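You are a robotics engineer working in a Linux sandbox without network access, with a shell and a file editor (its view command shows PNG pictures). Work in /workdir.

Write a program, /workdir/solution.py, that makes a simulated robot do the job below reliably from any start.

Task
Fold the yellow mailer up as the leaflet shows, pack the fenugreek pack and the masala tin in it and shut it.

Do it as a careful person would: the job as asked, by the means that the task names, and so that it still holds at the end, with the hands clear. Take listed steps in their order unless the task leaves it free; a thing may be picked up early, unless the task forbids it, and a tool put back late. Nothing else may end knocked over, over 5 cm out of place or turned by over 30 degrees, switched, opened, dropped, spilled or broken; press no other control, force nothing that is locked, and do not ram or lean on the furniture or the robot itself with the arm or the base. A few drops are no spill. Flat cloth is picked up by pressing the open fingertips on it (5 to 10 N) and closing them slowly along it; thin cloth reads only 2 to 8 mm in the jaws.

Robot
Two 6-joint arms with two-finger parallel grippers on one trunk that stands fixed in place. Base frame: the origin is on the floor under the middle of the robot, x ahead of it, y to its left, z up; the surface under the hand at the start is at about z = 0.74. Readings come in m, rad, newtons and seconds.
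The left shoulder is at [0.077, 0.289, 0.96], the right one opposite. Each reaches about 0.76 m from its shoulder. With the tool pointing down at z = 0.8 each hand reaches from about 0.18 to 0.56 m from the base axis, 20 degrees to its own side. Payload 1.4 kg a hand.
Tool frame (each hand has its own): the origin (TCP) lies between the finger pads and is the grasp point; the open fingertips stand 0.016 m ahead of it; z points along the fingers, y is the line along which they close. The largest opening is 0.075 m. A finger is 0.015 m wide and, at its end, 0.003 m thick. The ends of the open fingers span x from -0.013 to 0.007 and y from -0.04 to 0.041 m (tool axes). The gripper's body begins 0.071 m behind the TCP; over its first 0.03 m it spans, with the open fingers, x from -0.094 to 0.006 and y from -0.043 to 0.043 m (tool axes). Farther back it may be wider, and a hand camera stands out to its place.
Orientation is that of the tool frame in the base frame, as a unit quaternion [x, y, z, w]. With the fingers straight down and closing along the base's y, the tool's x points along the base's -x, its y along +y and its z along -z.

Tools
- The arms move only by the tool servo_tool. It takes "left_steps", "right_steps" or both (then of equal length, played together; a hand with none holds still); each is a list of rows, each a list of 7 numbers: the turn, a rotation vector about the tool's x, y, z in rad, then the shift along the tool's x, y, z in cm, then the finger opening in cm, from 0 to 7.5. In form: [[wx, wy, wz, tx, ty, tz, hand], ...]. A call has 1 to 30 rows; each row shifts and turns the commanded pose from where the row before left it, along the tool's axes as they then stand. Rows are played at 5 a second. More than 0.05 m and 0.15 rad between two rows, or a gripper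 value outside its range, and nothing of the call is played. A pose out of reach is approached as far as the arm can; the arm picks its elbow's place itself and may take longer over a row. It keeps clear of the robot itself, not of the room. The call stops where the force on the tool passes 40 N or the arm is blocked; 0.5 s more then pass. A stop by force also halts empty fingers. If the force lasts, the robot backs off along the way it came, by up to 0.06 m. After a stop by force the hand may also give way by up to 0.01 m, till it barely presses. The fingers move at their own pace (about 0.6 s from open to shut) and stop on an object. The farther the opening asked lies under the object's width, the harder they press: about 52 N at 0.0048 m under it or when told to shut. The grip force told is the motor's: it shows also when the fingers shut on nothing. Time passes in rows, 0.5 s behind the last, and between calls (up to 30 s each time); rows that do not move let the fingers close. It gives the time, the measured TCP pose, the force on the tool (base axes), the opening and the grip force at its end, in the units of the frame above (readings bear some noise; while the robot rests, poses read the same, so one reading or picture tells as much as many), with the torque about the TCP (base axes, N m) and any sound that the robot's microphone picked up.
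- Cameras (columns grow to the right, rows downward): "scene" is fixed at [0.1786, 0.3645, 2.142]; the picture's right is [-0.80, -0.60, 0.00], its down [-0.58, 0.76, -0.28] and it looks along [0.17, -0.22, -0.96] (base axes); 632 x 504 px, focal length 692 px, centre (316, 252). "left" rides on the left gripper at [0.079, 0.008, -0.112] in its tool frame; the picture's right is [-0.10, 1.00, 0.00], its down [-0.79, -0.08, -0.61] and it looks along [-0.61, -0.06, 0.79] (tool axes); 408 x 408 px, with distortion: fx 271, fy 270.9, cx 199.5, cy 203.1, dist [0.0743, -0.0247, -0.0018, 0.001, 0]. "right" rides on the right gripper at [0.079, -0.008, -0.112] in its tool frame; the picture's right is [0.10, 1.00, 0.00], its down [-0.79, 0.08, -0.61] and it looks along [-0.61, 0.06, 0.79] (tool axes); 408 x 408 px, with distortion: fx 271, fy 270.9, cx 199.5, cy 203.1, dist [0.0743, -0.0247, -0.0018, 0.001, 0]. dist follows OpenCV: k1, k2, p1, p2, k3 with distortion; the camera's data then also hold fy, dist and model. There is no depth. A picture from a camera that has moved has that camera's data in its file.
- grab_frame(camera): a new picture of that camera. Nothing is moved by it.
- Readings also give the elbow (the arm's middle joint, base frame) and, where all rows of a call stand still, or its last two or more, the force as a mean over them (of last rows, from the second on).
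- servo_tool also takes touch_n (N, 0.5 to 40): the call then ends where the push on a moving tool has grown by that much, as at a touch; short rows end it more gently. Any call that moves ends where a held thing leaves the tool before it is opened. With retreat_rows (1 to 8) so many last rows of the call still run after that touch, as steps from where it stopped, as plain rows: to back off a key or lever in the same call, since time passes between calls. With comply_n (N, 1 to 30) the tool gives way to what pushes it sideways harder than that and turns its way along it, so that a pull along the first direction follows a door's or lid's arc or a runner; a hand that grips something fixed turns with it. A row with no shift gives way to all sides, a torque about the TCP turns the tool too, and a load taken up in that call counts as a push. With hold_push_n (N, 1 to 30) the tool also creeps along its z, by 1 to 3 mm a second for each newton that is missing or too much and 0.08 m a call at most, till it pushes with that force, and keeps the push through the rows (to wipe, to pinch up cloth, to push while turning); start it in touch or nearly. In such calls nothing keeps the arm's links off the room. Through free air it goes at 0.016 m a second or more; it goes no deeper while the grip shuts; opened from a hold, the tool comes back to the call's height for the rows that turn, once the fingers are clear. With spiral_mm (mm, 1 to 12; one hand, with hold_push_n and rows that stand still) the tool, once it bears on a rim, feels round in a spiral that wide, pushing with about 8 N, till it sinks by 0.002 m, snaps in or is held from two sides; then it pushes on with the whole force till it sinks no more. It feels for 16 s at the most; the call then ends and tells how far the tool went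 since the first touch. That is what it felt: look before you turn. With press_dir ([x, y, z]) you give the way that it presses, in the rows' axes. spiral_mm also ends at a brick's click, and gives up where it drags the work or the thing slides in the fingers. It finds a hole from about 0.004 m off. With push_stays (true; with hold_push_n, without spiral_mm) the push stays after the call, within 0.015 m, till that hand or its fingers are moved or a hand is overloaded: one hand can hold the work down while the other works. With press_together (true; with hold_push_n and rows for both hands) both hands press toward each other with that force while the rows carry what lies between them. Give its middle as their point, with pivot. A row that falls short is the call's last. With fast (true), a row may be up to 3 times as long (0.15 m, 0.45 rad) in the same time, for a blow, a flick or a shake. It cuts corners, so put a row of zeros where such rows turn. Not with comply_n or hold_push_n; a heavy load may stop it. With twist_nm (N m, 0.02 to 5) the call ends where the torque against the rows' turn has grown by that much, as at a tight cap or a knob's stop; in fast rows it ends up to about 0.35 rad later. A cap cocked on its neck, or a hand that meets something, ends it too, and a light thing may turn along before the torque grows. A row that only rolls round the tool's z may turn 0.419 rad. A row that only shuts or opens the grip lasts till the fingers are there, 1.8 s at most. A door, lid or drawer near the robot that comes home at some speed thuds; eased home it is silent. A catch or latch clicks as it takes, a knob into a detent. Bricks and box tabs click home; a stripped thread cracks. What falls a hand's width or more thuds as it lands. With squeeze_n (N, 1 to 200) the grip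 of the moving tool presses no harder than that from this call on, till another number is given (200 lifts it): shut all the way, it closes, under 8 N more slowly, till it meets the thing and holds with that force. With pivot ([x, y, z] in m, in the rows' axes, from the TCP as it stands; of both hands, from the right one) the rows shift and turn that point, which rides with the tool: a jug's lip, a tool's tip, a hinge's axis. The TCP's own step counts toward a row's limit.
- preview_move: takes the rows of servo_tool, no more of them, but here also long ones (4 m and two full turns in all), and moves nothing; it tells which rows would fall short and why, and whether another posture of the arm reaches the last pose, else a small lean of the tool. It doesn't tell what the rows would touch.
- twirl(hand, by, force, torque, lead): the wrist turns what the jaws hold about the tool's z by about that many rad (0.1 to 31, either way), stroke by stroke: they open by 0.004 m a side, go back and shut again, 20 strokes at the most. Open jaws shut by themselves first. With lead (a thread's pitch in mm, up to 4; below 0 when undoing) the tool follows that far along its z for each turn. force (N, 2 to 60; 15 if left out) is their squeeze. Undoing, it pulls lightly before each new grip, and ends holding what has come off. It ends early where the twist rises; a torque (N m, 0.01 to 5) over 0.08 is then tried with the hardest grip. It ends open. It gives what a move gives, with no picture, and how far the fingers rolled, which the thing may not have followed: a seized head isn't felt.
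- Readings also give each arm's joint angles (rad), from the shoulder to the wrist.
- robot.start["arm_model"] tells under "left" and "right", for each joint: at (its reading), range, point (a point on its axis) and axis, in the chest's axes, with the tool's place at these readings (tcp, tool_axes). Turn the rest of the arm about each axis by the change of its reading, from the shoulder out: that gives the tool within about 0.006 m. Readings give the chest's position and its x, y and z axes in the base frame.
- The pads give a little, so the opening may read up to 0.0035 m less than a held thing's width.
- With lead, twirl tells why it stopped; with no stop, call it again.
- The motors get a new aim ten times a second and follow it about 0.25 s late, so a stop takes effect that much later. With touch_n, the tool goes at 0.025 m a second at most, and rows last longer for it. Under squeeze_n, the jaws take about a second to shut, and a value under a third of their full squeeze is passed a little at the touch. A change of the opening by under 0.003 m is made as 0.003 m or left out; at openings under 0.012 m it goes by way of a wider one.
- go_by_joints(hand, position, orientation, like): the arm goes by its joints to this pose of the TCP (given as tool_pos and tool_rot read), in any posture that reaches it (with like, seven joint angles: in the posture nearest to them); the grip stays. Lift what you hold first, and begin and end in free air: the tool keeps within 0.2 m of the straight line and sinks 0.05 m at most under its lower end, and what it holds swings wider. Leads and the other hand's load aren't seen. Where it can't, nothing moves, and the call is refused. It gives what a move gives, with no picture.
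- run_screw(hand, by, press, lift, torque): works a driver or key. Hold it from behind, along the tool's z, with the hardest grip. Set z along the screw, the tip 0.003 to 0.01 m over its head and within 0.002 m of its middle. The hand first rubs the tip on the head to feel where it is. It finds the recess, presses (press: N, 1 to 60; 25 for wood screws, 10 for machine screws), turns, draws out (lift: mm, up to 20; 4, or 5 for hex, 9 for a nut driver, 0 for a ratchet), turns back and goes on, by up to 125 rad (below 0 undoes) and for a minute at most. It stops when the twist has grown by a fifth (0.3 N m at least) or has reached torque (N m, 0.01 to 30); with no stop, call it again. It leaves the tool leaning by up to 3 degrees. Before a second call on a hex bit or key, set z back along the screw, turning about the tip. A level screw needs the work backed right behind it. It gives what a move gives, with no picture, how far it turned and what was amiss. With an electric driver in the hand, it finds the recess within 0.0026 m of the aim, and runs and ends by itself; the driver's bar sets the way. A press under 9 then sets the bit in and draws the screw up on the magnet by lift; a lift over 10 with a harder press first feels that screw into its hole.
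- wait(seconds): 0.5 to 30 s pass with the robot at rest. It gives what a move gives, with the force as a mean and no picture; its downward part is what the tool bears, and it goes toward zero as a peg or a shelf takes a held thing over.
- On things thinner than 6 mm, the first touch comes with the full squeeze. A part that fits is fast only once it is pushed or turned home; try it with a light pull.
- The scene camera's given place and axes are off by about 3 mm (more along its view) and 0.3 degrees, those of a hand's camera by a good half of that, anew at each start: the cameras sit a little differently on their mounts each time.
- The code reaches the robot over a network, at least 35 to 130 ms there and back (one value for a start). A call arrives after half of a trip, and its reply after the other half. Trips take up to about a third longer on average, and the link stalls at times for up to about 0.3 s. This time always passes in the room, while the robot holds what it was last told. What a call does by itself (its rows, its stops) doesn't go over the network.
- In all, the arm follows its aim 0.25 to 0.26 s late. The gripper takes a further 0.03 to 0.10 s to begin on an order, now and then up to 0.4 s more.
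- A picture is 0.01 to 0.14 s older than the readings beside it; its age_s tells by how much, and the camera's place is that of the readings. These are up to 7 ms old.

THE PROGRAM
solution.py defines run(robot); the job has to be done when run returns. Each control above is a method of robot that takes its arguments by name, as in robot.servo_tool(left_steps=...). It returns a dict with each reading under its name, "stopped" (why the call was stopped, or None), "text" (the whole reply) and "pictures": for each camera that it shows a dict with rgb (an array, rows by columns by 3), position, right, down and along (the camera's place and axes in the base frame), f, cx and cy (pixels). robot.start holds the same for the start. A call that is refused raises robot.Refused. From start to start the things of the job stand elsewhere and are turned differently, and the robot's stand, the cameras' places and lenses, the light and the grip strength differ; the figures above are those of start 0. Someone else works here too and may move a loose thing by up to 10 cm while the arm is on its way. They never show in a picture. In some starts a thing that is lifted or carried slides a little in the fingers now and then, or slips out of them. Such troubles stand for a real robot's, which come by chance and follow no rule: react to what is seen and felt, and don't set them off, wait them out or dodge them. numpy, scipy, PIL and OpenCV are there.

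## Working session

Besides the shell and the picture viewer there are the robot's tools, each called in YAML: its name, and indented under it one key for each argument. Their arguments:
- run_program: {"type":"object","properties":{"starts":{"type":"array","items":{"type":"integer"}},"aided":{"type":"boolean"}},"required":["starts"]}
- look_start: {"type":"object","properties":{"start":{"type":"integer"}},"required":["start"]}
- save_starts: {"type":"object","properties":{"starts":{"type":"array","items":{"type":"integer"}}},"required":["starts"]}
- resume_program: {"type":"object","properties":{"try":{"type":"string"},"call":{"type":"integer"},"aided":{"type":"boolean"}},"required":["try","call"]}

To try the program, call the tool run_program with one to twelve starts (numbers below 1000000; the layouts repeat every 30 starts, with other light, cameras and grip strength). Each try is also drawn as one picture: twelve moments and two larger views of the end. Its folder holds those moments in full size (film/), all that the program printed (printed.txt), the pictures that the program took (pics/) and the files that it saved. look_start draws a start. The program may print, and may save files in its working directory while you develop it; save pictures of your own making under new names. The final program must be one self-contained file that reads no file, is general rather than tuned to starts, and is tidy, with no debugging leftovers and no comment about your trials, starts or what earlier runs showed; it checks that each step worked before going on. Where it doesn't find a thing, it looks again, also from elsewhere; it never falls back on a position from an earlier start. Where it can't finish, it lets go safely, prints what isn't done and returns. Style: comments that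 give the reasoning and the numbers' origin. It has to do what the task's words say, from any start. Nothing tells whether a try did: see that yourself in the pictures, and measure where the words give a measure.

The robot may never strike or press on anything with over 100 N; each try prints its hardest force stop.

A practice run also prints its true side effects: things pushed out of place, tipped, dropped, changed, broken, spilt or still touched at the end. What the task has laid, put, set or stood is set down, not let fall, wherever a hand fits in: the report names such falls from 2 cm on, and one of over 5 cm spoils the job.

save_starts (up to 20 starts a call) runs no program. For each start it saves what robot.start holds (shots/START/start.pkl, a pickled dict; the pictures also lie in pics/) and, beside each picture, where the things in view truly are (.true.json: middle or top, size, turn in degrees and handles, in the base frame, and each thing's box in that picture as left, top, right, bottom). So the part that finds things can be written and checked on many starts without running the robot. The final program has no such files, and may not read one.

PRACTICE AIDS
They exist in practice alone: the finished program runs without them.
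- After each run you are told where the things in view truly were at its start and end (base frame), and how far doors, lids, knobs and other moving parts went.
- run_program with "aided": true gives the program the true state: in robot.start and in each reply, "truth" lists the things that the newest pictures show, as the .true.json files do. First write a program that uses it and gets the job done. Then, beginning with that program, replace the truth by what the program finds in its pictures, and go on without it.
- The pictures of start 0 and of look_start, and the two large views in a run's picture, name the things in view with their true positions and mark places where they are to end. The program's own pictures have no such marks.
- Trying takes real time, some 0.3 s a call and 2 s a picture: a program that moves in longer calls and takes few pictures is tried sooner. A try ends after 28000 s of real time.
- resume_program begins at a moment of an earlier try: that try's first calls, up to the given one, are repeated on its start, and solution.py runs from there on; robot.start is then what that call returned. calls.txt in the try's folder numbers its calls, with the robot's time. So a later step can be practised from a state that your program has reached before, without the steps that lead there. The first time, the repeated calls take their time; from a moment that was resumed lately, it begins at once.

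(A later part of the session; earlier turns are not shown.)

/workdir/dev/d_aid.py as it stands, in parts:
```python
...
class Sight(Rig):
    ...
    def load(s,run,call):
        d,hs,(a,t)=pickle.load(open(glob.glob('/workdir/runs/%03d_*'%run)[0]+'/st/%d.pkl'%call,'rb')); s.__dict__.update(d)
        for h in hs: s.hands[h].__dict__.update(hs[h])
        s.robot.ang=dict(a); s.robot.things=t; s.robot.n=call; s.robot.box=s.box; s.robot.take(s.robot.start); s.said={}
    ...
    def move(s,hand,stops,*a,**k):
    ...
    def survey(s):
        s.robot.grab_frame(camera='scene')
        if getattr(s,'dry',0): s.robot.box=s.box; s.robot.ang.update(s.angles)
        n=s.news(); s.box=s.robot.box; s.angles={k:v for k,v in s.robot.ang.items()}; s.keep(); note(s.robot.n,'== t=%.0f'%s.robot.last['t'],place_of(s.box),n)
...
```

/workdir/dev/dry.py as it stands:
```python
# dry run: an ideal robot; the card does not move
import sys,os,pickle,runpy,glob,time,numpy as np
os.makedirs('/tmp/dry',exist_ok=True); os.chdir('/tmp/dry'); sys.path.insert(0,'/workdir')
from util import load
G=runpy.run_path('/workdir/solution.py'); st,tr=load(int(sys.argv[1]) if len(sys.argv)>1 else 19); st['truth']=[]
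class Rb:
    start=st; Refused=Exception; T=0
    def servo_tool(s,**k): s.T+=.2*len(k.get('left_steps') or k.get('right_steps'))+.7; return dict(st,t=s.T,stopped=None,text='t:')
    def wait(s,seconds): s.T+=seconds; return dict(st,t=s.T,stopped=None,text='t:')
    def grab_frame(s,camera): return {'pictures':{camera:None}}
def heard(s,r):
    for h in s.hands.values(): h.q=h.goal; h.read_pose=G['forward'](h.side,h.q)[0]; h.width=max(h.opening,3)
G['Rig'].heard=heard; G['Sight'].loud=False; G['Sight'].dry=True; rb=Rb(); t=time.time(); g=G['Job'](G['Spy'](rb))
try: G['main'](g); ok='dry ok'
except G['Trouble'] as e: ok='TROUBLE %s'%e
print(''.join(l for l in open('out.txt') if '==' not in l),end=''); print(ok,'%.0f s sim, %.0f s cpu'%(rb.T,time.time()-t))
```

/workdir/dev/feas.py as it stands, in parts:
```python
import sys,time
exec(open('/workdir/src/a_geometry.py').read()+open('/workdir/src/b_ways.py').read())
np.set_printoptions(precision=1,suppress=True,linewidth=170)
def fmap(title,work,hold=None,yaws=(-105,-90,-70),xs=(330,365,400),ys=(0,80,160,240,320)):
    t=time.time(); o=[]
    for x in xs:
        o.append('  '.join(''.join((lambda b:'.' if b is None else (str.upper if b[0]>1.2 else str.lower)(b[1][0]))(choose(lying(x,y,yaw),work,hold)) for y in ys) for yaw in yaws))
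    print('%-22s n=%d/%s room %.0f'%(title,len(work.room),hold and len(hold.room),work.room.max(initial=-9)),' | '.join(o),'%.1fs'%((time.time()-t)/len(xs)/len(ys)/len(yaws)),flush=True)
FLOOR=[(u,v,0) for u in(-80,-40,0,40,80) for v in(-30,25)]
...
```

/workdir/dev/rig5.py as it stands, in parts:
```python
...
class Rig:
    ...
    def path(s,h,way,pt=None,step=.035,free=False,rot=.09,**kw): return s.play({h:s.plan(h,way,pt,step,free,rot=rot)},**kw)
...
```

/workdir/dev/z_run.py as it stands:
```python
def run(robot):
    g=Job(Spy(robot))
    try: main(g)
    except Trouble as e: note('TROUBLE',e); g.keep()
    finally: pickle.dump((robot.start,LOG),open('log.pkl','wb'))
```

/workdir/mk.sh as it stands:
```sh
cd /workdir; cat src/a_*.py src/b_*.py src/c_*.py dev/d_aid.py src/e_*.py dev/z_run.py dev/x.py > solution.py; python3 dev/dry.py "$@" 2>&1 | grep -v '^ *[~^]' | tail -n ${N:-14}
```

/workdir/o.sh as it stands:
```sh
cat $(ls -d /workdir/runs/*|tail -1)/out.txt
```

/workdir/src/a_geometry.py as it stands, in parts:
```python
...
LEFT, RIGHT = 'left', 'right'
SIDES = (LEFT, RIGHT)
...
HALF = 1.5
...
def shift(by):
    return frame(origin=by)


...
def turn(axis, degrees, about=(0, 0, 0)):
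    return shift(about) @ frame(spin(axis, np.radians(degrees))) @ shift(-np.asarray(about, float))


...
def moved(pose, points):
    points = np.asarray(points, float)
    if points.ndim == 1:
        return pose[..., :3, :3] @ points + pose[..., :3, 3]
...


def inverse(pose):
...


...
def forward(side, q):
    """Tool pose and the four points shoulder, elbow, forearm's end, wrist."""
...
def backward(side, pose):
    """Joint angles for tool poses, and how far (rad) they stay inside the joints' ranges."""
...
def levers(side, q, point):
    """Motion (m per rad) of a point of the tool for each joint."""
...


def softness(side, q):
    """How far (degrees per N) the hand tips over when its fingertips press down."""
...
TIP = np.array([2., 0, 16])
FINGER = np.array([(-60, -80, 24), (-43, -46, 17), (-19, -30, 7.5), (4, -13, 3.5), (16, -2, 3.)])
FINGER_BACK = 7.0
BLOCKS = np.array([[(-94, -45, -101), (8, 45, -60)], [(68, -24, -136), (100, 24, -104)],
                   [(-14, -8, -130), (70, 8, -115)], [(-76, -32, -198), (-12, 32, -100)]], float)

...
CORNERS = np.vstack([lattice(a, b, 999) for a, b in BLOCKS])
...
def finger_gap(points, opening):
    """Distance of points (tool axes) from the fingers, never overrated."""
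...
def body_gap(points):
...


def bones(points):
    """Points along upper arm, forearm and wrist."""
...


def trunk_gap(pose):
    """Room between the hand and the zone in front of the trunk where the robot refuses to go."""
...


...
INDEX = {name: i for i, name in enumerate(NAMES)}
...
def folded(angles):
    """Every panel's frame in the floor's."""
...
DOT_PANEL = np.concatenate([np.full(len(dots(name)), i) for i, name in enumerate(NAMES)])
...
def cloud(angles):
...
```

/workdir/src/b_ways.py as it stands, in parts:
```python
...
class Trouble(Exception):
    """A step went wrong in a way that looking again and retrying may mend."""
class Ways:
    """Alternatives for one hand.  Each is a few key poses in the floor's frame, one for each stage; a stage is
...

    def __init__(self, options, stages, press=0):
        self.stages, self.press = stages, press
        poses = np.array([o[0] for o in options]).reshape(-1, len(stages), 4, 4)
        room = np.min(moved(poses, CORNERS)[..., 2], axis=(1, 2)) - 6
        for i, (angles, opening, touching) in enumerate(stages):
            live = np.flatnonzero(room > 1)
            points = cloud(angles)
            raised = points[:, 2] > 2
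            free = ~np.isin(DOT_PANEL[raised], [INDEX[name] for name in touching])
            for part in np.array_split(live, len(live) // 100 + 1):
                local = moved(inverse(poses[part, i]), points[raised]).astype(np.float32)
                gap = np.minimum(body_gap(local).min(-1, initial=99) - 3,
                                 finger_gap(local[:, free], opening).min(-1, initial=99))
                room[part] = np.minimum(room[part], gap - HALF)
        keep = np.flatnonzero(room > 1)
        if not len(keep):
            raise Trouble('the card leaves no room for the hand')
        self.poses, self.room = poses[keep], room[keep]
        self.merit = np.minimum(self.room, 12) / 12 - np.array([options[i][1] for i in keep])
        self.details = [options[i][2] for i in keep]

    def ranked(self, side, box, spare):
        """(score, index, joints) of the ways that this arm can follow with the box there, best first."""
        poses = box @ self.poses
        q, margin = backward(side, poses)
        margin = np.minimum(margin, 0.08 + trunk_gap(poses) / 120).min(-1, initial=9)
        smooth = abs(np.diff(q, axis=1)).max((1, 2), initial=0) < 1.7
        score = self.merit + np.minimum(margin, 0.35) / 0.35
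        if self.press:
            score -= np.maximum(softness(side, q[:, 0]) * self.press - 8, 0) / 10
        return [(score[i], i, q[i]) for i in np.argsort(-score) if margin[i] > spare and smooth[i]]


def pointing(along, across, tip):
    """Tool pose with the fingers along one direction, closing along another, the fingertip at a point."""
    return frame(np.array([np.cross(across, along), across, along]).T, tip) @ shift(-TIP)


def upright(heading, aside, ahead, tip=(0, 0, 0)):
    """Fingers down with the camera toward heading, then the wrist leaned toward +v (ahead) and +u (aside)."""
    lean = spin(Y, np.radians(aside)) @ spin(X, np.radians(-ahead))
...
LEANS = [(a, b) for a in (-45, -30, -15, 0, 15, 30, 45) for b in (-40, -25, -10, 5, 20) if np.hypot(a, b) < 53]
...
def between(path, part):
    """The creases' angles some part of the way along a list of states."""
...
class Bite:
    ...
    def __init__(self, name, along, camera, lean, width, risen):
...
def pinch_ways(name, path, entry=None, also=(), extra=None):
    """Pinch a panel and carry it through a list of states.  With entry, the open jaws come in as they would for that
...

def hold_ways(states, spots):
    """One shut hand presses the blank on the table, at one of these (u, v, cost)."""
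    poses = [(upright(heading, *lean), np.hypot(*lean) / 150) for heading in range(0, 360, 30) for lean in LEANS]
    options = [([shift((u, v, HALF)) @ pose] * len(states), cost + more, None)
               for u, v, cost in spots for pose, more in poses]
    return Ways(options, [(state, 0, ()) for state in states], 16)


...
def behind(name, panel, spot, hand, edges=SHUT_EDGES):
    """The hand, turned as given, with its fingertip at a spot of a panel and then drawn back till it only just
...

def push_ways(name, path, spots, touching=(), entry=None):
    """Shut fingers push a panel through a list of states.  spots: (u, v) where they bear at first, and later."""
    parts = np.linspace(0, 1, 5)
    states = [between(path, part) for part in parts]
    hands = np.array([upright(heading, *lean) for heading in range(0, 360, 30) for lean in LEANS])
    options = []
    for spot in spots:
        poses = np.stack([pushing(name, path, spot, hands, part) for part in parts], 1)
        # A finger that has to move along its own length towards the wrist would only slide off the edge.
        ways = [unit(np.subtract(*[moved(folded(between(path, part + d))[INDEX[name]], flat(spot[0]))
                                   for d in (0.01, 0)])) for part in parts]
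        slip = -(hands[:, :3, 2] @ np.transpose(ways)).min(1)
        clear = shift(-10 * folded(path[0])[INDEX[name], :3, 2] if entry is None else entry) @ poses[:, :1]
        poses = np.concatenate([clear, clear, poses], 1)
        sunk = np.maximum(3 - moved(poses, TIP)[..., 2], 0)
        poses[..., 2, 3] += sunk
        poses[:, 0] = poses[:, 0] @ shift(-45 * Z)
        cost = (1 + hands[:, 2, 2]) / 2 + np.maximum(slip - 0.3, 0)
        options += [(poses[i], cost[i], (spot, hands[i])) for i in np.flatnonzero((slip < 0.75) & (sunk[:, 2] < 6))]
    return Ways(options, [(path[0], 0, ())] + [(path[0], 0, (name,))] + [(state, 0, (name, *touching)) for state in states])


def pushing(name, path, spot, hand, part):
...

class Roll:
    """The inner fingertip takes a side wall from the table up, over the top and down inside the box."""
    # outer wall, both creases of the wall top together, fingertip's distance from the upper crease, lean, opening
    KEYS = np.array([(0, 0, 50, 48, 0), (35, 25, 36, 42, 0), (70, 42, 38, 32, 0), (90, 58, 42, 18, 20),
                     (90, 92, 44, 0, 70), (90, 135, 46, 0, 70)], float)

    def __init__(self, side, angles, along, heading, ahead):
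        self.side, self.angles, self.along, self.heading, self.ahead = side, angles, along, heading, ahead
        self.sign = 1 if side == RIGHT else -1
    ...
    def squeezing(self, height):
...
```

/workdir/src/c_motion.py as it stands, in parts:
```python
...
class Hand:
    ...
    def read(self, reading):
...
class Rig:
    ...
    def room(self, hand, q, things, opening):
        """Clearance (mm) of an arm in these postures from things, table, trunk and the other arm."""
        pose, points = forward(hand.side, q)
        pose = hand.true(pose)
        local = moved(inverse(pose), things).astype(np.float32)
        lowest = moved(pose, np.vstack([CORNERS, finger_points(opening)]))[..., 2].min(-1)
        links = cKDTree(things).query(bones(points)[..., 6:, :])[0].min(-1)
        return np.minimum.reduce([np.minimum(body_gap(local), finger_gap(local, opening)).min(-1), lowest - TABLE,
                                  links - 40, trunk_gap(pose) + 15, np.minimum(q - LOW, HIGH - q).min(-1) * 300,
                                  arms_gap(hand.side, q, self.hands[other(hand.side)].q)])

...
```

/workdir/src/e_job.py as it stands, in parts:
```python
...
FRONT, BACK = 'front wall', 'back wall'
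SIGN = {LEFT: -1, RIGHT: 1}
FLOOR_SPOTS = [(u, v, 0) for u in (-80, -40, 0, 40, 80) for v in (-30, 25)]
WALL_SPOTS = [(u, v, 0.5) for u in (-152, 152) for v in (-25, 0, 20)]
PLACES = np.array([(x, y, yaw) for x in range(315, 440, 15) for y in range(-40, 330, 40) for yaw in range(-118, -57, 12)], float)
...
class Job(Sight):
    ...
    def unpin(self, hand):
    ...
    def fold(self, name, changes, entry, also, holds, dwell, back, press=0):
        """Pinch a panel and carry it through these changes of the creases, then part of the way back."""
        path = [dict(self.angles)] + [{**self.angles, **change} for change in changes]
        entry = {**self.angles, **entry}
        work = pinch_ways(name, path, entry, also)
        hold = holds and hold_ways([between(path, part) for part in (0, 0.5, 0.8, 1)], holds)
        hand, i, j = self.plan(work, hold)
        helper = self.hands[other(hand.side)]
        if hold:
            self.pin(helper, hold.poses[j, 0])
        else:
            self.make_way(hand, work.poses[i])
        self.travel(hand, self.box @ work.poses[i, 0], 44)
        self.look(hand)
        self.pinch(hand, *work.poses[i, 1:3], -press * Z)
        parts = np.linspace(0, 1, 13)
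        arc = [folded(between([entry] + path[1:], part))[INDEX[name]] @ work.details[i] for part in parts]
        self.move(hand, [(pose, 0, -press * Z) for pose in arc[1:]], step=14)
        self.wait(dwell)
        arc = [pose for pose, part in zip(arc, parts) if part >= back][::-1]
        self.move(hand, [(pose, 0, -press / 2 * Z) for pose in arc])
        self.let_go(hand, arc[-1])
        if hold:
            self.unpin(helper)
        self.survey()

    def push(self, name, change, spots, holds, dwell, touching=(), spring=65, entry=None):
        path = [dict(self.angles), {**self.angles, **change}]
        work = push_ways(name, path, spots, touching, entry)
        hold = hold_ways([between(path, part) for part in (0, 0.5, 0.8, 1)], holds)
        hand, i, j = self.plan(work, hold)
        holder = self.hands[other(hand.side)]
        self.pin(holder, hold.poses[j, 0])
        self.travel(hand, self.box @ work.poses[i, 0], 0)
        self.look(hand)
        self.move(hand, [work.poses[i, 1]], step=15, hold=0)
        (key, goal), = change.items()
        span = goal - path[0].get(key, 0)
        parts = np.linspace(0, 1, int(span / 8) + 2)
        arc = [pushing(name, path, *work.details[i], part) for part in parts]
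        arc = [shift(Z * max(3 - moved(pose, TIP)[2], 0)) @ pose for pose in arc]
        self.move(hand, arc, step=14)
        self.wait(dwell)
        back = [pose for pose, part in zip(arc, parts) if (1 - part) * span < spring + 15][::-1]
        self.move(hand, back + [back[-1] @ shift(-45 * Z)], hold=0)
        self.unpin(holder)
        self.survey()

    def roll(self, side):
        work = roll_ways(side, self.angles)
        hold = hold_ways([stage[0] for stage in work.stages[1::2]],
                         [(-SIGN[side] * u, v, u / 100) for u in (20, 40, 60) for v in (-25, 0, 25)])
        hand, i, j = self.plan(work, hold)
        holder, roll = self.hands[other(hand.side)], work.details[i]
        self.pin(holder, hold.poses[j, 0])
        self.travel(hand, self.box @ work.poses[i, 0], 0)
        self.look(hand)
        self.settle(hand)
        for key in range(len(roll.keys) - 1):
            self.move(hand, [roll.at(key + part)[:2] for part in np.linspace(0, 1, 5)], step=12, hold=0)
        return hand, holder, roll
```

```bash
cd /workdir; python3 - <<'E'
s=open('src/b_ways.py').read()
a=s.index('    def __init__(self, options, stages, press=0)'); b=s.index('def pointing(')
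s=s[:a]+'''    def __init__(self, options, stages, press=0):
        self.stages, self.press = stages, press
        poses = np.array([o[0] for o in options]).reshape(max(len(options), 1), -1, 4, 4)
        room = np.min(moved(poses, CORNERS)[..., 2], axis=(1, 2), initial=99) - 6
        clouds = [cloud(stage[0]) for stage in stages]
        for i, (points, (_, opening, touching)) in enumerate(zip(clouds, stages) if options else ()):
            live = np.flatnonzero(room > 1)
            raised = points[:, 2] > 2
            free = ~np.isin(DOT_PANEL[raised], [INDEX[name] for name in touching])
            for part in np.array_split(live, len(live) // 100 + 1):
                local = moved(inverse(poses[part, i % poses.shape[1]]), points[raised]).astype(np.float32)
                gap = np.minimum(body_gap(local).min(-1, initial=99) - 3,
                                 finger_gap(local[:, free], opening).min(-1, initial=99))
                room[part] = np.minimum(room[part], gap - HALF)
        keep = np.flatnonzero(room[:len(options)] > 1)
        if not len(keep):
            raise Trouble('the card leaves no room for the hand')
        self.poses, self.room = poses[keep], room[keep]
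        self.merit = np.minimum(self.room, 12) / 12 - np.array([options[i][1] for i in keep])
        self.details = [options[i][2] for i in keep]
        self.trees = [cKDTree(points) for points in (clouds if poses.shape[1] > 1 else [np.vstack(clouds)])]

    def ranked(self, side, box, spare):
        """(score, index, joints) of the ways that this arm can follow with the box there, best first."""
        poses = box @ self.poses
        q, margin = backward(side, poses)
        margin = np.minimum(margin, 0.08 + trunk_gap(poses) / 120).min(-1, initial=9)
        score = self.merit + np.minimum(margin, 0.35) / 0.35
        if self.press:
            score -= np.maximum(softness(side, q[:, 0]) * self.press - 8, 0) / 10
        good = np.flatnonzero((margin > spare) & (abs(np.diff(q, axis=1)).max((1, 2), initial=0) < 1.7))
        good = good[np.argsort(-score[good])[:200]]
        links = moved(inverse(box), bones(forward(side, q[good])[1])[..., 8:, :])
        gap = np.min([tree.query(links[:, i], distance_upper_bound=LINK + 20)[0].min(-1)
                      for i, tree in enumerate(self.trees)], 0) - LINK
        score[good] -= np.maximum(20 - gap, 0) / 40
        return [(score[i], i, q[i]) for i in sorted(good[gap > 0], key=lambda i: -score[i])]


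'''+s[b:]
s=s.replace("options = [([shift((u, v, HALF)) @ pose] * len(states), cost + more, None)","options = [([shift((u, v, HALF)) @ pose], cost + more, None)")
s=s.replace("def hold_ways(states, spots):","def hold_ways(path, spots):").replace("[(state, 0, ()) for state in states], 16)","[(between(path, part), 0, ()) for part in np.linspace(1, 0, 11)], 16)")
s=s.replace("np.flatnonzero((slip < 0.75) & (sunk[:, 2] < 6))","np.flatnonzero((slip < 0.9) & (sunk[:, 2] < 6))")
open('src/b_ways.py','w').write(s)
s=open('src/a_geometry.py').read()
s=s.replace("FINGER_BACK = 7.0\n","FINGER_BACK = 7.0\nLINK = 42\n")
open('src/a_geometry.py','w').write(s)
s=open('src/c_motion.py').read(); s=s.replace("links - 40,","links - LINK,"); open('src/c_motion.py','w').write(s)
s=open('src/e_job.py').read()
s=s.replace("hold_ways([between(path, part) for part in (0, 0.5, 0.8, 1)], holds)","hold_ways(path, holds)")
s=s.replace("hold_ways([stage[0] for stage in work.stages[1::2]],","hold_ways([stage[0] for stage in work.stages[1:]],")
s=s.replace("WALL_SPOTS = [(u, v, 0.5) for u in (-152, 152)","WALL_SPOTS = [(u, v, 0) for u in (-158, 158)")
open('src/e_job.py','w').write(s)
E
cat > /tmp/t.py <<'E'
import sys; sys.path.insert(0,'/workdir/dev')
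from feas import *
B='back wall'; A={'front wall':78,'left inner wall':27,'right inner wall':27}; n='right wing'
print('x 330|365|400; yaw -120 -105 -90 -75; y 40..360'); G=((-120,-105,-90,-75),(330,365,400),(40,120,200,280,360))
WALLS=[(u,v,0) for u in(-158,158) for v in(-25,0,20)]
for top in(75,90):
    P=[{**A,n:30}]+[{**A,n:t,B:top*(i+1)/4} for i,t in enumerate((42,28,14,0))]
    fmap('pinch %d'%top,pinch_ways(n,P,{**A,n:55},('lid',)),hold_ways(P,FLOOR),*G)
for b in(35,45):
    P=[{**A,B:b},{**A,B:145,'lid':6}]; h=hold_ways(P,WALLS)
    fmap('hook %d'%b,push_ways('flap',P,[((u,275),(u,262)) for u in(-40,0,40)],('lid',)),h,*G)
    fmap('hook alone',push_ways('flap',P,[((u,275),(u,262)) for u in(-40,0,40)],('lid',)),None,*G)
E
python3 /tmp/t.py | cut -c1-170
```

```text
x 330|365|400; yaw -120 -105 -90 -75; y 40..360
pinch 75               n=20/530 room 14 RRRRR  RRRR.  .r...  ..... | RRRRR  RRRr.  .....  ..... | RRRRR  RRr..  .....  ..... 0.0s
pinch 90               n=19/243 room 14 rRRRR  RRRR.  .....  ..... | RRRRR  RRrr.  .....  ..... | RRRRR  .rr..  .....  ..... 0.0s
hook 35                n=269/90 room 17 rrrr.  .....  ll...  ll... | rrr..  .....  .....  ..l.. | rrr.l  .....  .....  .l... 0.0s
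hook alone             n=269/None room 17 rrrr.  .....  ll...  ll... | RRr..  .....  .....  ..l.. | rrr.l  .....  .....  .l... 0.0s
hook 45                n=374/92 room 22 rrrrl  ..lll  lllll  lllll | rrrrl  r...l  ll...  llll. | rrr.l  rr...  .....  lll.. 0.0s
hook alone             n=374/None room 22 RRRRl  ..lll  lllll  lllll | RRRRl  R...l  ll...  Llll. | RRR.l  rr...  .....  lll.. 0.0s
```

```bash
cd /workdir; python3 - <<'E'
s=open('src/e_job.py').read()
s=s.replace("""        return hand, holder, roll
""","""        self.move(hand, [(roll.squeezing(26), 40), (roll.squeezing(24), 20)], step=5, hold=0, squeeze_n=25)
        self.move(hand, [(roll.squeezing(24), 0)], hold=6, squeeze_n=25)
        self.move(hand, [(roll.squeezing(24), 50)] * 4 + [roll.squeezing(90)], hold=0)
        self.unpin(holder)
        self.survey()
""")
open('src/e_job.py','w').write(s)
E
cat > dev/x.py <<'E'
def expect(g,**k):
    if getattr(g,'dry',0): g.angles.update({a.replace('_',' '):v for a,v in k.items()}); g.robot.ang.update(g.angles)
def main(g):
    g.load(55,221); g.loud=False; g.fine=3
    g.push('flap',{BACK:145},[((u,275),(u,262)) for u in(-60,-30,0,30,60)],WALL_SPOTS,30,('lid',),60); expect(g,back_wall=82)
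    for side in SIDES:
        for w,v in(('front',-92),('back',92)):
            n=f'{side} {w} ear'; g.push(n,{n:140},[((SIGN[side]*142,v),)],FLOOR_SPOTS,10); expect(g,**{n:78})
    g.loud=True
    g.roll(RIGHT)
E
N=24 sh mk.sh | grep -v ' F '
```

```text
plan 0.81 left room 10 [158 0 2 h-87 l30,5] [-60 269 90 h139 l-45,5]
plan 1.33 left room 10 [80 -30 2 h-90 l-0,-10] [-142 -99 23 h180 l-28,20]
drag [365.  -1. -69.] [360.  40. -82.]
plan 0.82 left room 3 [80 -30 2 h-90 l-0,-10] [-143 96 26 h-28 l-27,-25]
plan 1.53 right room 18 [-80 -30 2 h180 l-0,5] [142 -90 25 h-150 l15,-10]
plan 0.50 right room 3 [-40 -30 2 h-90 l-0,-10] [142 97 26 h-152 l27,-25]
plan 0.70 right room 15 [-60 -25 2 h-90 l-0,-10] [221 0 16 h-109 l42,-25]
dry ok 234 s sim, 15 s cpu
```

resume_program:
  try: "055_start19"
  call: 221
  aided: true

```text
start 19: the program ran to its end; ended at 814 s after 137 calls; force stops 0; side effects: spice mailer right inner is still touched; picture: runs/056_start19/film.png
truly, at the start (base frame, m): yellow mailer middle [0.354, 0.083, 0.741], turned -92.0 degrees; fenugreek pack middle [0.507, -0.314, 0.758], turned -88.0 degrees; yellow mailer inside top [0.358, 0.083, 0.743], turned -92.0 degrees; masala tin middle [0.413, -0.318, 0.758], turned -88.0 degrees; yellow mailer front wall middle [0.261, 0.086, 0.741], turned to 0.0 degrees (shut 90.0, open 0.0); yellow mailer right front ear middle [0.258, -0.042, 0.741], turned to -0.0 degrees (shut 90.0, open 0.0); yellow mailer right outer wall middle [0.35, -0.052, 0.741], turned to 0.0 degrees (shut 90.0, open 0.0); yellow mailer left front ear middle [0.266, 0.213, 0.741], turned to -0.0 degrees (shut 90.0, open 0.0); yellow mailer right inner wall middle [0.348, -0.121, 0.741],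 turned to 0.0 degrees (shut 90.0, open 0.0); yellow mailer right wall top middle [0.349, -0.087, 0.741], turned to 0.0 degrees (shut 90.0, open 0.0); yellow mailer left outer wall middle [0.358, 0.218, 0.741], turned to 0.0 degrees (shut 90.0, open 0.0); yellow mailer back wall middle [0.447, 0.08, 0.741], turned to -0.0 degrees (shut 90.0, open 0.0); bamboo board middle [0.46, -0.316, 0.744], turned -88.0 degrees; yellow mailer right back ear middle [0.442, -0.047, 0.741], turned to 0.0 degrees (shut 90.0, open 0.0); yellow mailer left wall top middle [0.359, 0.253, 0.741], turned to 0.0 degrees (shut 90.0, open 0.0); yellow mailer left back ear middle [0.45, 0.208, 0.741], turned to 0.0 degrees (shut 90.0, open 0.0)
truly, at the end (base frame, m): yellow mailer middle [0.373, 0.04, 0.741], turned -81.0 degrees; fenugreek pack middle [0.507, -0.314, 0.758], turned -88.0 degrees; yellow mailer inside top [0.377, 0.041, 0.743], turned -81.0 degrees; yellow mailer right inner wall middle [0.387, -0.051, 0.818], turned to 84.2 degrees (shut 90.0, open 0.0); yellow mailer right wall top middle [0.391, -0.08, 0.806], turned to 4.2 degrees (shut 90.0, open 0.0); yellow mailer right outer wall middle [0.39, -0.071, 0.772], turned to 74.0 degrees (shut 90.0, open 0.0); yellow mailer front wall middle [0.303, 0.029, 0.771], turned to 72.8 degrees (shut 90.0, open 0.0); yellow mailer right front ear middle [0.344, -0.068, 0.778], turned to 83.7 degrees (shut 90.0, open 0.0); yellow mailer left front ear middle [0.286, 0.156, 0.771], turned to 5.6 degrees (shut 90.0, open 0.0); yellow mailer right back ear middle [0.433, -0.055, 0.779], turned to 83.5 degrees (shut 90.0, open 0.0); yellow mailer left back ear middle [0.402, 0.15, 0.779], turned to 81.1 degrees (shut 90.0, open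 0.0); yellow mailer left outer wall middle [0.352, 0.173, 0.742], turned to 0.0 degrees (shut 90.0, open 0.0); yellow mailer right lid wing middle [0.488, -0.059, 0.859], turned to 0.2 degrees (shut 90.0, open 0.0); yellow mailer back wall middle [0.443, 0.051, 0.772], turned to 71.9 degrees (shut 90.0, open 0.0); yellow mailer left wall top middle [0.347, 0.208, 0.742], turned to 0.7 degrees (shut 90.0, open 0.0); yellow mailer lid middle [0.471, 0.055, 0.859], turned to 0.6 degrees (shut 90.0, open 0.0)
truly, parts that move: yellow mailer front wall turns from 90 (shut) to 0 (open) degrees: 0 at the start, 0 to 101.3 on the way, 72.8 at the end; yellow mailer right front ear turns from 90 (shut) to 0 (open) degrees: -0 at the start, -0.8 to 133.4 on the way, 83.7 at the end; yellow mailer right outer wall turns from 90 (shut) to 0 (open) degrees: 0 at the start, -0.1 to 90.1 on the way, 74 at the end; yellow mailer left front ear turns from 90 (shut) to 0 (open) degrees: -0 at the start, -0.7 to 17.9 on the way, 5.6 at the end; yellow mailer right inner wall turns from 90 (shut) to 0 (open) degrees: 0 at the start, 0 to 111.2 on the way, 84.2 at the end; yellow mailer right wall top turns from 90 (shut) to 0 (open) degrees: 0 at the start, 0 to 12.5 on the way, 4.2 at the end; yellow mailer left outer wall turns from 90 (shut) to 0 (open) degrees: 0 at the start, -0.7 to 0.9 on the way, 0 at the end; yellow mailer back wall turns from 90 (shut) to 0 (open) degrees: -0 at the start, -0.1 to 102.7 on the way, 71.9 at the end
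```

```bash
cd /workdir; sh o.sh
```

```text
plan 0.81 left room 10 [158 0 2 h-87 l30,5] [-60 269 90 h139 l-45,5]
223 look r [ 0.1 -0.9 -0.6  0.6  3.1  1.2] sd0.7 73/110
224 r 161 -1 4 F -1 0 3 w0 FW=78 RIW=27 LIW=27 BW=44 LLW=6
227 look l [-1.  -0.6 -1.2 -2.1 -2.8  0.4] sd3.7 87/163
229 l -60 211 147 F 2 5 0 w0 BW=59 L=2
230 l -61 116 194 F 1 5 2 w0 BW=79 L=5
231 l -62 18 195 F 2 3 1 w0 BW=100 L=7
233 l -61 -96 120 F -0 2 2 w0 L=12
235 l -55 -53 168 F 1 -0 -1 w0 L=4
236 l -59 19 195 F -2 -2 -1 w0 BW=103
237 l -60 114 193 F -1 -3 -1 w0 BW=82 L=2
238 l -92 155 216 F 0 -1 -1 w0 BW=79
240 == t=607 [365.  -1. -69.] 
plan 1.47 left room 12 [80 -30 2 h-90 l-0,-10] [-142 -99 23 h180 l-28,20]
242 look r [ 0.3  1.1  0.5 -4.2 -1.9  0.3] sd1.8 64/99
246 look l [ 0.6  0.   0.5  2.9  2.6 -2.2] sd1.9 80/105
248 l -144 -80 29 F -2 -3 1 w0 FW=82 LFE=5
249 l -147 -63 32 F -1 -4 2 w0 FW=93 LFE=10
250 l -147 -53 34 F -3 -5 0 w0 FW=97 LFE=17
254 l -122 -65 37 F -8 -5 7 w0 B(4 1 0) FW=98 LFE=14
256 l -111 -56 36 F -1 0 1 w0 B(6 4 -2) FW=101 LFE=10
257 l -109 -43 40 F 2 0 -1 w0 B(9 8 -4) BW=77
259 l -146 -19 77 F 1 0 -1 w0 B(9 8 -5) FW=80 LFE=6
261 == t=645 [377.  -6. -74.] B(9 9 -5)
drag [377.  -6. -74.] [375.  40. -82.]
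264 look r [-0.3  0.1 -1.   4.6 -1.   0.2] sd2.9 77/98
270 == t=667 [373.  40. -81.] B(-0 -2 1)
plan 1.02 left room 6 [80 -30 2 h-90 l-0,-10] [-141 104 22 h-28 l-27,-25]
272 look r [ 1.  -0.2  1.4 -4.2  2.3 -2. ] sd1.8 68/102
276 look l [ 0.  -0.9 -0.7 -4.2 -1.6  8.6] sd1.1 64/88
278 l -147 79 28 F 1 3 -2 w0 BW=81 LBE=12
279 l -142 55 34 F -1 2 -1 w0 BW=84 LBE=30
280 l -129 38 37 F -1 2 -3 w0 LBE=53
281 l -115 28 36 F -1 2 -2 w0 LBE=78
282 l -97 25 35 F -3 -2 2 w0 BW=76 LBE=104
283 l -78 32 34 F -2 -2 1 w0 BW=72 LBE=128
284 l -72 36 35 F -2 -3 1 w0 LBE=136
286 l -84 28 35 F 1 2 -2 w0 LBE=120
287 l -101 23 36 F 1 0 -2 w0 LBE=100
288 l -118 27 37 F 1 0 -1 w0 LBE=81
291 == t=705 [373.  40. -81.] 
plan 1.91 right room 16 [-80 -30 2 h-90 l-0,-10] [142 -92 25 h-149 l15,5]
293 look l [ 0.3  0.2  0.3  3.4  1.7 -8. ] sd2.7 66/85
297 look r [ 0.1 -0.6  0.   2.7  4.5 -0.9] sd3.0 71/84
299 r 143 -73 29 F 1 -4 1 w0 RFE=11
300 r 138 -57 31 F 1 -4 -0 w0 FW=85 RFE=24
301 r 129 -42 34 F 2 -5 0 w0 RFE=46
302 r 114 -35 36 F 2 -4 -0 w0 FW=83 RFE=74
303 r 96 -31 37 F 2 -4 1 w0 FW=78 RFE=105
304 r 79 -30 38 F -0 2 0 w0 FW=73 RFE=125
305 r 75 -34 34 F 0 4 0 w0 RFE=132
307 r 83 -30 37 F 1 -4 0 w0 RFE=122
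308 r 99 -27 37 F -0 2 0 w0 RFE=102
309 r 116 -34 33 F -1 3 -1 w0 RFE=79
312 == t=744 [373.  40. -81.] 
plan 0.86 right room 5 [-80 -30 2 h-90 l-0,-10] [141 111 15 h-152 l27,-25]
314 look l [ 0.7  0.4  0.7  1.   1.5 -3. ] sd1.7 69/100
318 look r [-0.   0.7  1.1 -1.  -5.3  9.6] sd1.0 59/90
320 r 147 77 20 F -0 4 -3 w0 RBE=13
321 r 143 54 30 F 1 3 -3 w0 RBE=30
322 r 130 37 35 F 1 4 -3 w0 RBE=53
323 r 114 30 39 F 2 4 -3 w0 RBE=74
324 r 95 28 39 F 2 -3 2 w0 BW=74 RBE=100
325 r 76 35 38 F 1 -3 2 w0 BW=71 RBE=129
326 r 72 38 36 F 2 -3 2 w0 RBE=136
328 r 82 31 35 F -1 2 -2 w0 RBE=121
329 r 99 29 39 F -1 3 -2 w0 RBE=99
330 r 115 32 39 F -1 -2 1 w0 RBE=81
333 == t=779 [373.  40. -81.] 
plan 1.18 right room 18 [-60 -25 2 h-90 l-0,-10] [221 0 17 h-101 l46,-15]
335 look l [ 0.2 -0.7  0.3  1.3 -1.1  2.4] sd1.5 93/126
336 l -62 -26 2 F 1 -0 1 w0 
337 l -63 -27 0 F 2 1 22 w0 
339 look r [-1.  -0.8 -0.9 -2.   5.4 -6.3] sd0.9 103/153
342 settle [[0,6,5],[0,1,2],[0,1,2],[0,1,1]]
343 r 205 -6 43 F 3 2 -2 w0 RIW=38 RWT=4 ROW=6
344 r 185 -4 64 F 2 2 -1 w0 RIW=49 RWT=9 ROW=14
345 r 155 -3 87 F 2 -1 -2 w0 RIW=54 RWT=10 ROW=33
346 r 117 -1 100 F 2 -1 -2 w0 RIW=57 ROW=54
347 r 94 -1 102 F 2 -3 1 w10 RFE=84 RIW=50 ROW=74
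348 r 72 -0 94 F 2 -5 2 w20 RFE=89 RIW=52 ROW=88 RBE=89
349 r 73 -0 82 F 1 -4 1 w45 RIW=62 RBE=91
350 r 80 -0 71 F 2 -4 1 w70 RIW=78 RWT=12
351 r 87 0 54 F 0 -0 3 w70 RIW=98 RBE=89
352 r 87 1 47 F -1 -1 7 w70 RIW=108 RWT=8 ROW=90 RBE=91
353 r 82 2 41 F -2 -2 12 w50 RIW=110 RWT=10
354 r 83 2 41 F -0 -2 13 w46 RWT=12
355 r 83 3 41 F -0 -1 9 w50 
356 r 94 2 88 F 0 -1 -1 w50 RFE=84 RIW=83 RWT=4 ROW=76 RBE=84
357 l -61 -25 19 F 0 0 -1 w0 ROW=74
358 == t=814 [373.  40. -81.] 
```

```bash
cd /workdir; grep -n -i -B1 -A14 "def calib\|mount(" dev/rig5.py | cut -c1-260 | head -50; python3 - <<'E'
import sys; sys.path.insert(0,'/workdir')
from util import *
st,tr=load(19)
for k,v in tr.items():
    if 'mailer' not in k or k=='yellow mailer': print(k,{a:b for a,b in v.items() if a not in('name','box')})
E
cat util.py | cut -c1-200
```

```text
164-        cam=s.shot(h,'cal'); Rc,pc,res,*_=fit_flat(cam,s.Rb,s.pb); R0,p0=campose(cam); pm,Rm=s.read(h)
165:        e=mount(s.last,h,cam)[1]; p0=p0+Rm@e/1000; s.mnt[h]=e
166-        s.off[h]=(Rc@R0.T@(pm-p0)+pc-pm,Rc@R0.T); say('cal',h,s.off[h][0]*1000,np.median(abs(res)))
167-def run(robot):
168-    try: main(robot)
169-    except Halt: pass
170-    finally: pickle.dump((robot.start,LOG,MOV),open('log.pkl','wb'))
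yellow mailer {'centre': [0.354, 0.083, 0.741], 'size': [0.206, 0.123, 0.003], 'yaw': -92.0, 'tilt': 0, 'foot_top_z': [0.74, 0.743]}
fenugreek pack {'centre': [0.507, -0.314, 0.758], 'size': [0.11, 0.054, 0.018], 'yaw': -88.0, 'tilt': 0, 'foot_top_z': [0.749, 0.767]}
masala tin {'centre': [0.413, -0.318, 0.758], 'size': [0.085, 0.052, 0.018], 'yaw': -88.0, 'tilt': 0, 'foot_top_z': [0.749, 0.767]}
bamboo board {'centre': [0.46, -0.316, 0.744], 'size': [0.14, 0.19, 0.009], 'yaw': -88.0, 'tilt': 0, 'foot_top_z': [0.74, 0.749]}
import json,pickle,cv2,numpy as np
def load(s):
    st=pickle.load(open(f'/workdir/shots/{s}/start.pkl','rb'))
    tr={}
    for c in ['left','right','scene']:
        for t in json.load(open(f'/workdir/shots/{s}/pics/000_{c}.true.json'))['things']: tr[t['name']]=t
    return st,tr
def project(cam,P):
    P=np.asarray(P,float); d=P-np.array(cam['position'])
    x=d@np.array(cam['right']); y=d@np.array(cam['down']); z=d@np.array(cam['along'])
    x=x/z;y=y/z
    if cam.get('dist') is not None:
        k1,k2,p1,p2,k3=cam['dist']; r2=x*x+y*y
        g=1+k1*r2+k2*r2*r2+k3*r2**3
        x,y=x*g+2*p1*x*y+p2*(r2+2*x*x), y*g+p1*(r2+2*y*y)+2*p2*x*y
    return np.stack([cam['f']*x+cam['cx'],cam.get('fy',cam['f'])*y+cam['cy']],-1)
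def boxframe(tr):
    a=np.array(tr['yellow mailer left inner wall']['pivot'])-np.array(tr['yellow mailer right inner wall']['pivot']) if 'yellow mailer left inner wall' in tr and 'yellow mailer right inner wall' in tr
    yaw=np.radians(tr['yellow mailer']['yaw']) if a is None else np.arctan2(-a[1],-a[0])
    c=np.array(tr['yellow mailer']['centre'])
    return c,yaw
def rectify(cam,c,yaw,z,xr=(-.27,.27),yr=(-.16,.34),res=0.0005,rgb=None):
    u=np.arange(xr[0],xr[1],res); v=np.arange(yr[1],yr[0],-res)
    U,V=np.meshgrid(u,v)
    P=np.stack([c[0]+U*np.cos(yaw)-V*np.sin(yaw),c[1]+U*np.sin(yaw)+V*np.cos(yaw),U*0+z],-1)
    q=project(cam,P).astype(np.float32)
    return cv2.remap(cam['rgb'] if rgb is None else rgb,q[...,0],q[...,1],cv2.INTER_CUBIC)
```

```bash
cd /workdir; python3 - <<'E'
s=open('src/b_ways.py').read()
s=s.replace("""        cost = (1 + hands[:, 2, 2]) / 2 + np.maximum(slip - 0.3, 0)
""","""        # Where the shaft bears on the panel's edge instead of the tip on its face, the push has other levers.
        aloof = [-moved(inverse(folded(state)[INDEX[name]]) @ poses[:, 2 + i], TIP)[:, 2] for i, state in enumerate(states)]
        cost = (1 + hands[:, 2, 2]) / 2 + np.maximum(slip - 0.3, 0) + np.maximum(np.max(aloof[:2], 0) - 8, 0) / 12
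""")
open('src/b_ways.py','w').write(s)
E
cat > dev/x.py <<'E'
def expect(g,**k):
    if getattr(g,'dry',0): g.angles.update({a.replace('_',' '):v for a,v in k.items()}); g.robot.ang.update(g.angles)
def main(g):
    g.load(55,221); g.loud=False; g.fine=0
    g.push('flap',{BACK:155},[((u,275),(u,262)) for u in(-60,-30,0,30,60)],WALL_SPOTS,60,('lid',),55); expect(g,back_wall=88)
    g.push(FRONT,{FRONT:165},[((u,-112),) for u in(-40,-20,20,40)],[(u,v,(abs(u)-80)/80) for u in(-130,-90,90,130) for v in(15,35)],20,(),65); expect(g,front_wall=92)
    for side in (RIGHT,LEFT):
        for w,v in(('front',-82),('back',82)):
            n=f'{side} {w} ear'; g.push(n,{n:140},[((SIGN[side]*143,v),)],FLOOR_SPOTS,10); expect(g,**{n:82})
    g.loud=True; g.fine=3
    g.roll(RIGHT)
E
N=24 sh mk.sh | grep -v ' F '
```

```text
drag [365.  -1. -69.] [375.   0. -58.]
plan 0.01 left room 10 [158 -25 2 h-95 l29,-10] [-60 232 130 h-80 l-42,20]
plan 0.35 left room 15 [130 15 2 h0 l29,-10] [-40 -89 46 h150 l-15,-10]
plan 1.20 right room 11 [-80 -30 2 h180 l-15,5] [143 -83 21 h-97 l14,-25]
TROUBLE the card leaves no room for the hand 175 s sim, 16 s cpu
```

```bash
cd /workdir; python3 - <<'E'
s=open('src/b_ways.py').read()
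a=s.index('def push_ways('); b=s.index('class Roll:')
s=s[:a]+'''def pushing(name, path, spot, hand, sway, part):
    """Pose some part of the way through a push; the hand sways by (aside, ahead) degrees over the whole of it."""
    first, later = np.array(spot[0]), np.array(spot[-1])
    hand = turn(Y, sway[0] * part) @ turn(X, -sway[1] * part) @ hand
    return behind(name, folded(between(path, part))[INDEX[name]], first + (later - first) * min(4 * part, 1), hand)


def push_ways(name, path, spots, touching=(), sways=((0, 0),)):
    """Shut fingers push a panel through a list of states.  spots: (u, v) where they bear at first, and later."""
    parts = np.linspace(0, 1, 7)
    states = [between(path, part) for part in parts]
    panels = np.array([folded(state)[INDEX[name]] for state in states])
    hands = np.array([upright(heading, *lean) for heading in range(0, 360, 30) for lean in LEANS])
    options = []
    for spot in spots:
        for sway in sways:
            poses = np.stack([pushing(name, path, spot, hands, sway, part) for part in parts], 1)
            # Fingers that have to move along their own length towards the wrist would only slide off the edge.
            slip = -(poses[..., :3, 2] * panels[:, :3, 2]).sum(-1).min(1)
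            # Where the shaft bears on the panel's edge instead of the tip on its face, the push has other levers.
            aloof = -moved(inverse(panels) @ poses, TIP)[:, :3, 2].min(1)
            cost = (1 + poses[..., 2, 2].mean(1)) / 2 + np.maximum(slip - 0.3, 0) + np.maximum(aloof - 8, 0) / 12
            clear = shift(-10 * panels[0, :3, 2]) @ poses[:, :1]
            poses = np.concatenate([clear @ shift(-45 * Z), clear, poses], 1)
            good = (slip < 0.9) & (moved(poses, TIP)[..., 2].min(1) > 2)
            options += [(poses[i], cost[i] + np.hypot(*sway) / 300, (spot, hands[i], sway)) for i in np.flatnonzero(good)]
    return Ways(options, [(path[0], 0, ()), (path[0], 0, (name,))] + [(state, 0, (name, *touching)) for state in states])


'''+s[b:]
open('src/b_ways.py','w').write(s)
s=open('src/e_job.py').read()
s=s.replace("spring=65, entry=None):","spring=65, sways=((0, 0),)):").replace("push_ways(name, path, spots, touching, entry)","push_ways(name, path, spots, touching, sways)")
s=s.replace("        arc = [shift(Z * max(3 - moved(pose, TIP)[2], 0)) @ pose for pose in arc]\n","")
open('src/e_job.py','w').write(s)
E
cat > /tmp/t.py <<'E'
import sys; sys.path.insert(0,'/workdir/dev')
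from feas import *
B='back wall'; A={'front wall':92,'left inner wall':27,'right inner wall':27}
print('x 330|365|400; yaw -120 -105 -90 -75; y 0..320'); G=((-120,-105,-90,-75),(330,365,400),(0,80,160,240,320))
for b in(85,93):
  for n,s,v in(('right front ear',1,-84),('right back ear',1,84),('left back ear',-1,84)):
    P=[{**A,B:b},{**A,B:b,n:140}]; h=hold_ways(P,FLOOR); t=time.time()
    try: w=push_ways(n,P,[((s*143,v),)],(),[(-s*a,c) for a in(0,25,50) for c in(0,-20)]); t=time.time()-t; fmap('%d %s %.1f'%(b,n,t),w,h,*G)
    except Trouble as e: print(b,n,e); continue
    i=w.merit.argmax(); z=-w.poses[i,2,:3,2]; print('   best %.2f room %.0f'%(w.merit[i],w.room[i]),np.degrees(np.arcsin(z[:2])),w.details[i][2])
E
python3 /tmp/t.py | cut -c1-170
```

```text
x 330|365|400; yaw -120 -105 -90 -75; y 0..320
85 right front ear 1.2 n=270/121 room 17 .....  rrrrr  RRRRr  RRRRR | rrrrr  RRRRR  RRRRR  RRRRR | RRRrr  RRRRr  RRRRR  RRRRr 0.3s
   best 0.99 room 15 [ -0. -10.] (0, 0)
85 right back ear 0.7  n=4/139 room 3 .....  r...r  rrrr.  rrrrr | ..rrr  rr..r  rrrrr  rrrrr | ..rrr  rr...  rrrrr  rrrr. 0.1s
   best -0.63 room 3 [ 29.5 -10. ] (0, -20)
85 left back ear 0.7   n=4/139 room 3 lllll  lllll  lllll  lllll | llll.  lllll  lllll  lllll | lll..  lllll  lllll  lllll 0.1s
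   best -0.63 room 3 [-29.5 -10. ] (0, -20)
93 right front ear 1.0 n=174/17 room 17 .....  rrrrr  RRRRr  RRRRR | rrrrr  RRRrr  RRRRr  RRRRR | rrrrr  RRRrr  RRRRr  RRRRr 0.1s
   best 0.99 room 15 [ -0. -10.] (0, 0)
93 right back ear 0.7  n=1/28 room 2 .....  ....r  .....  ..... | ..rrr  ....r  .....  ..... | ..rrr  .....  .....  ..... 0.0s
   best -1.03 room 2 [44.8  5. ] (0, 0)
93 left back ear 0.7   n=1/28 room 2 .....  .....  .....  ..... | .....  .....  .....  ..... | .....  .....  .....  ..... 0.0s
   best -1.03 room 2 [-44.8   5. ] (0, 0)
```

```bash
cd /workdir; cat > /tmp/t.py <<'E'
import sys; sys.path.insert(0,'/workdir/dev')
from feas import *
B='back wall'; F='front wall'
print('x 330|365|400; yaw -120 -105 -90 -75; y 0..320'); G=((-120,-105,-90,-75),(330,365,400),(0,80,160,240,320))
for a in(25,38,55):
    P=[{F:a},{F:165}]; h=hold_ways(P,[(u,v,0) for u in(-85,0,85) for v in(35,)])
    fmap('FW push %d'%a,push_ways(F,P,[((u,-114),) for u in(-70,-35,35,70)],('left front ear','right front ear'),[(0,0),(0,20),(0,40)]),h,*G)
A={F:92,'left inner wall':27,'right inner wall':27}; n='right wing'
H=[(u,v,0) for u in(-130,-80,-40,0,40) for v in(-35,)]
for phi in(60,75,90):
  for th in((42,25,10,0),(45,35,25,20)):
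    P=[{**A,n:30}]+[{**A,n:t,B:b,'lid':phi*f-b} for t,b,f in zip(th,(40,80,122,165),(.4,.7,.9,1))]
    try: fmap('pinch %d %d'%(phi,th[-1]),pinch_ways(n,P,{**A,n:55},('lid',)),hold_ways(P,H),*G)
    except Trouble as e: print(phi,th,e)
for l in(-25,-40):
  for n,s,v in(('right back ear',1,84),):
    P=[{**A,B:92,'lid':l},{**A,B:92,'lid':l,n:140}]; h=hold_ways(P,FLOOR); t=time.time()
    try: w=push_ways(n,P,[((s*143,v),)],(),[(-s*a,c) for a in(0,25,50) for c in(0,-20)]); t=time.time()-t; fmap('%d %s %.1f'%(l,n,t),w,h,*G)
    except Trouble as e: print(l,n,e); continue
    i=w.merit.argmax(); z=-w.poses[i,2,:3,2]; print('   best %.2f room %.0f'%(w.merit[i],w.room[i]),np.degrees(np.arcsin(z[:2])),w.details[i][2])
E
python3 /tmp/t.py | cut -c1-170
```

```text
x 330|365|400; yaw -120 -105 -90 -75; y 0..320
FW push 25             n=120/492 room 26 .....  .....  .....  ..... | .....  .....  .....  ..... | lllll  .....  .....  ..... 0.0s
FW push 38             n=1692/492 room 30 lllll  lllll  lrrll  rrrrr | LLLll  lllll  lrrrr  rrrrr | LLLll  LLLlr  llrrr  RRRRR 0.4s
FW push 55             n=3144/488 room 35 LLLLl  LLLll  rrrrr  Rrrrr | LLLLl  LLLLl  LLRRR  RRRRR | LLLLl  LLLRr  LLRRR  RRRRR 0.4s
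pinch 60 0             n=7/32 room 11 r..rr  RRR..  .....  ..... | RrrrR  .....  .....  ..... | RRRR.  .....  .....  ..... 0.0s
pinch 60 20            n=12/31 room 11 .....  RRRr.  r....  ..... | rrrrr  rR.r.  .....  ..... | RRRRr  rr...  .....  ..... 0.0s
pinch 75 0             n=9/2 room 11 ..rrr  rrr..  .....  ..... | rrrrr  .....  .....  ..... | rrrr.  .....  .....  ..... 0.0s
pinch 75 20            n=11/2 room 11 .....  .rrr.  .....  ..... | .....  rr...  .....  ..... | rrrr.  .....  .....  ..... 0.0s
90 (42, 25, 10, 0) the card leaves no room for the hand
90 (45, 35, 25, 20) the card leaves no room for the hand
-25 right back ear 0.7 n=23/159 room 7 rrrrr  rrrrr  rrrrr  rrrrr | rrrrr  rrrrr  rrrrr  rrrrr | rrrrr  rrrrr  rrrrr  rrrr. 0.2s
   best 0.18 room 7 [ 29.5 -10. ] (-25, 0)
-40 right back ear 0.7 n=66/216 room 12 rrrrr  rrrrr  rrrrr  rrrrr | rrrrr  rrrrr  rrrrr  rrrrr | rrrrr  rrrrr  rrrrr  rrrr. 0.3s
   best 0.68 room 10 [29.9  5. ] (-25, -20)
```

```bash
cd /workdir; cat > dev/x.py <<'E'
def expect(g,**k):
    if getattr(g,'dry',0): g.angles.update({a.replace('_',' '):v for a,v in k.items()}); g.robot.ang.update(g.angles)
def main(g):
    g.load(52,185); g.loud=True; g.fine=2; n='left wing'
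    g.fold(n,[{n:t,BACK:b,'lid':55*f-b} for t,b,f in zip((42,28,15,10),(40,80,120,160),(.4,.7,.9,1))],{n:55},('lid',),[(u,-35,abs(u)/200) for u in(-40,0,40,80,130)],30,.55); expect(g,back_wall=90,lid=-45,left_wing=15)
    g.loud=False; g.fine=0
    g.push(FRONT,{FRONT:165},[((u,-114),) for u in(-70,-35,35,70)],[(u,v,(abs(u)-80)/80) for u in(-130,-85,85,130) for v in(15,35)],20,(),65,[(0,0),(0,20)]); expect(g,front_wall=92)
    for side in (RIGHT,LEFT):
        for w,v in(('front',-84),('back',84)):
            n=f'{side} {w} ear'; s=SIGN[side]; g.push(n,{n:140},[((s*143,v),)],FLOOR_SPOTS,10,(),65,[(-s*a,c) for a in(0,25) for c in(0,-20)]); expect(g,**{n:82})
    g.loud=True; g.fine=3
    g.roll(RIGHT)
E
N=24 sh mk.sh | grep -v ' F '
```

```text
drag [320. 118. -83.] [360.  40. -70.]
plan 1.33 left room 11 [40 -35 2 h0 l-0,5] [-123 180 13 h-99 l-34,15]
plan 1.07 left room 19 [130 15 1 h180 l15,5] [-70 -90 48 h180 l-15,5]
plan 1.55 right room 12 [-80 -30 2 h180 l-28,20] [143 -76 23 h0 l29,-10]
plan 0.82 right room 3 [-80 -30 2 h180 l-14,20] [143 81 22 h0 l44,-10]
drag [360.  40. -70.] [ 345.   40. -106.]
plan 1.26 left room 12 [80 25 2 h-90 l-0,-25] [-143 -76 23 h180 l-29,-10]
plan 0.72 left room 3 [80 -30 2 h0 l-0,5] [-143 83 22 h0 l-29,-10]
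drag [ 345.   40. -106.] [360.  80. -82.]
plan 1.00 right room 20 [-60 -25 2 h-90 l-0,-10] [221 0 17 h-101 l46,-15]
dry ok 309 s sim, 218 s cpu
```

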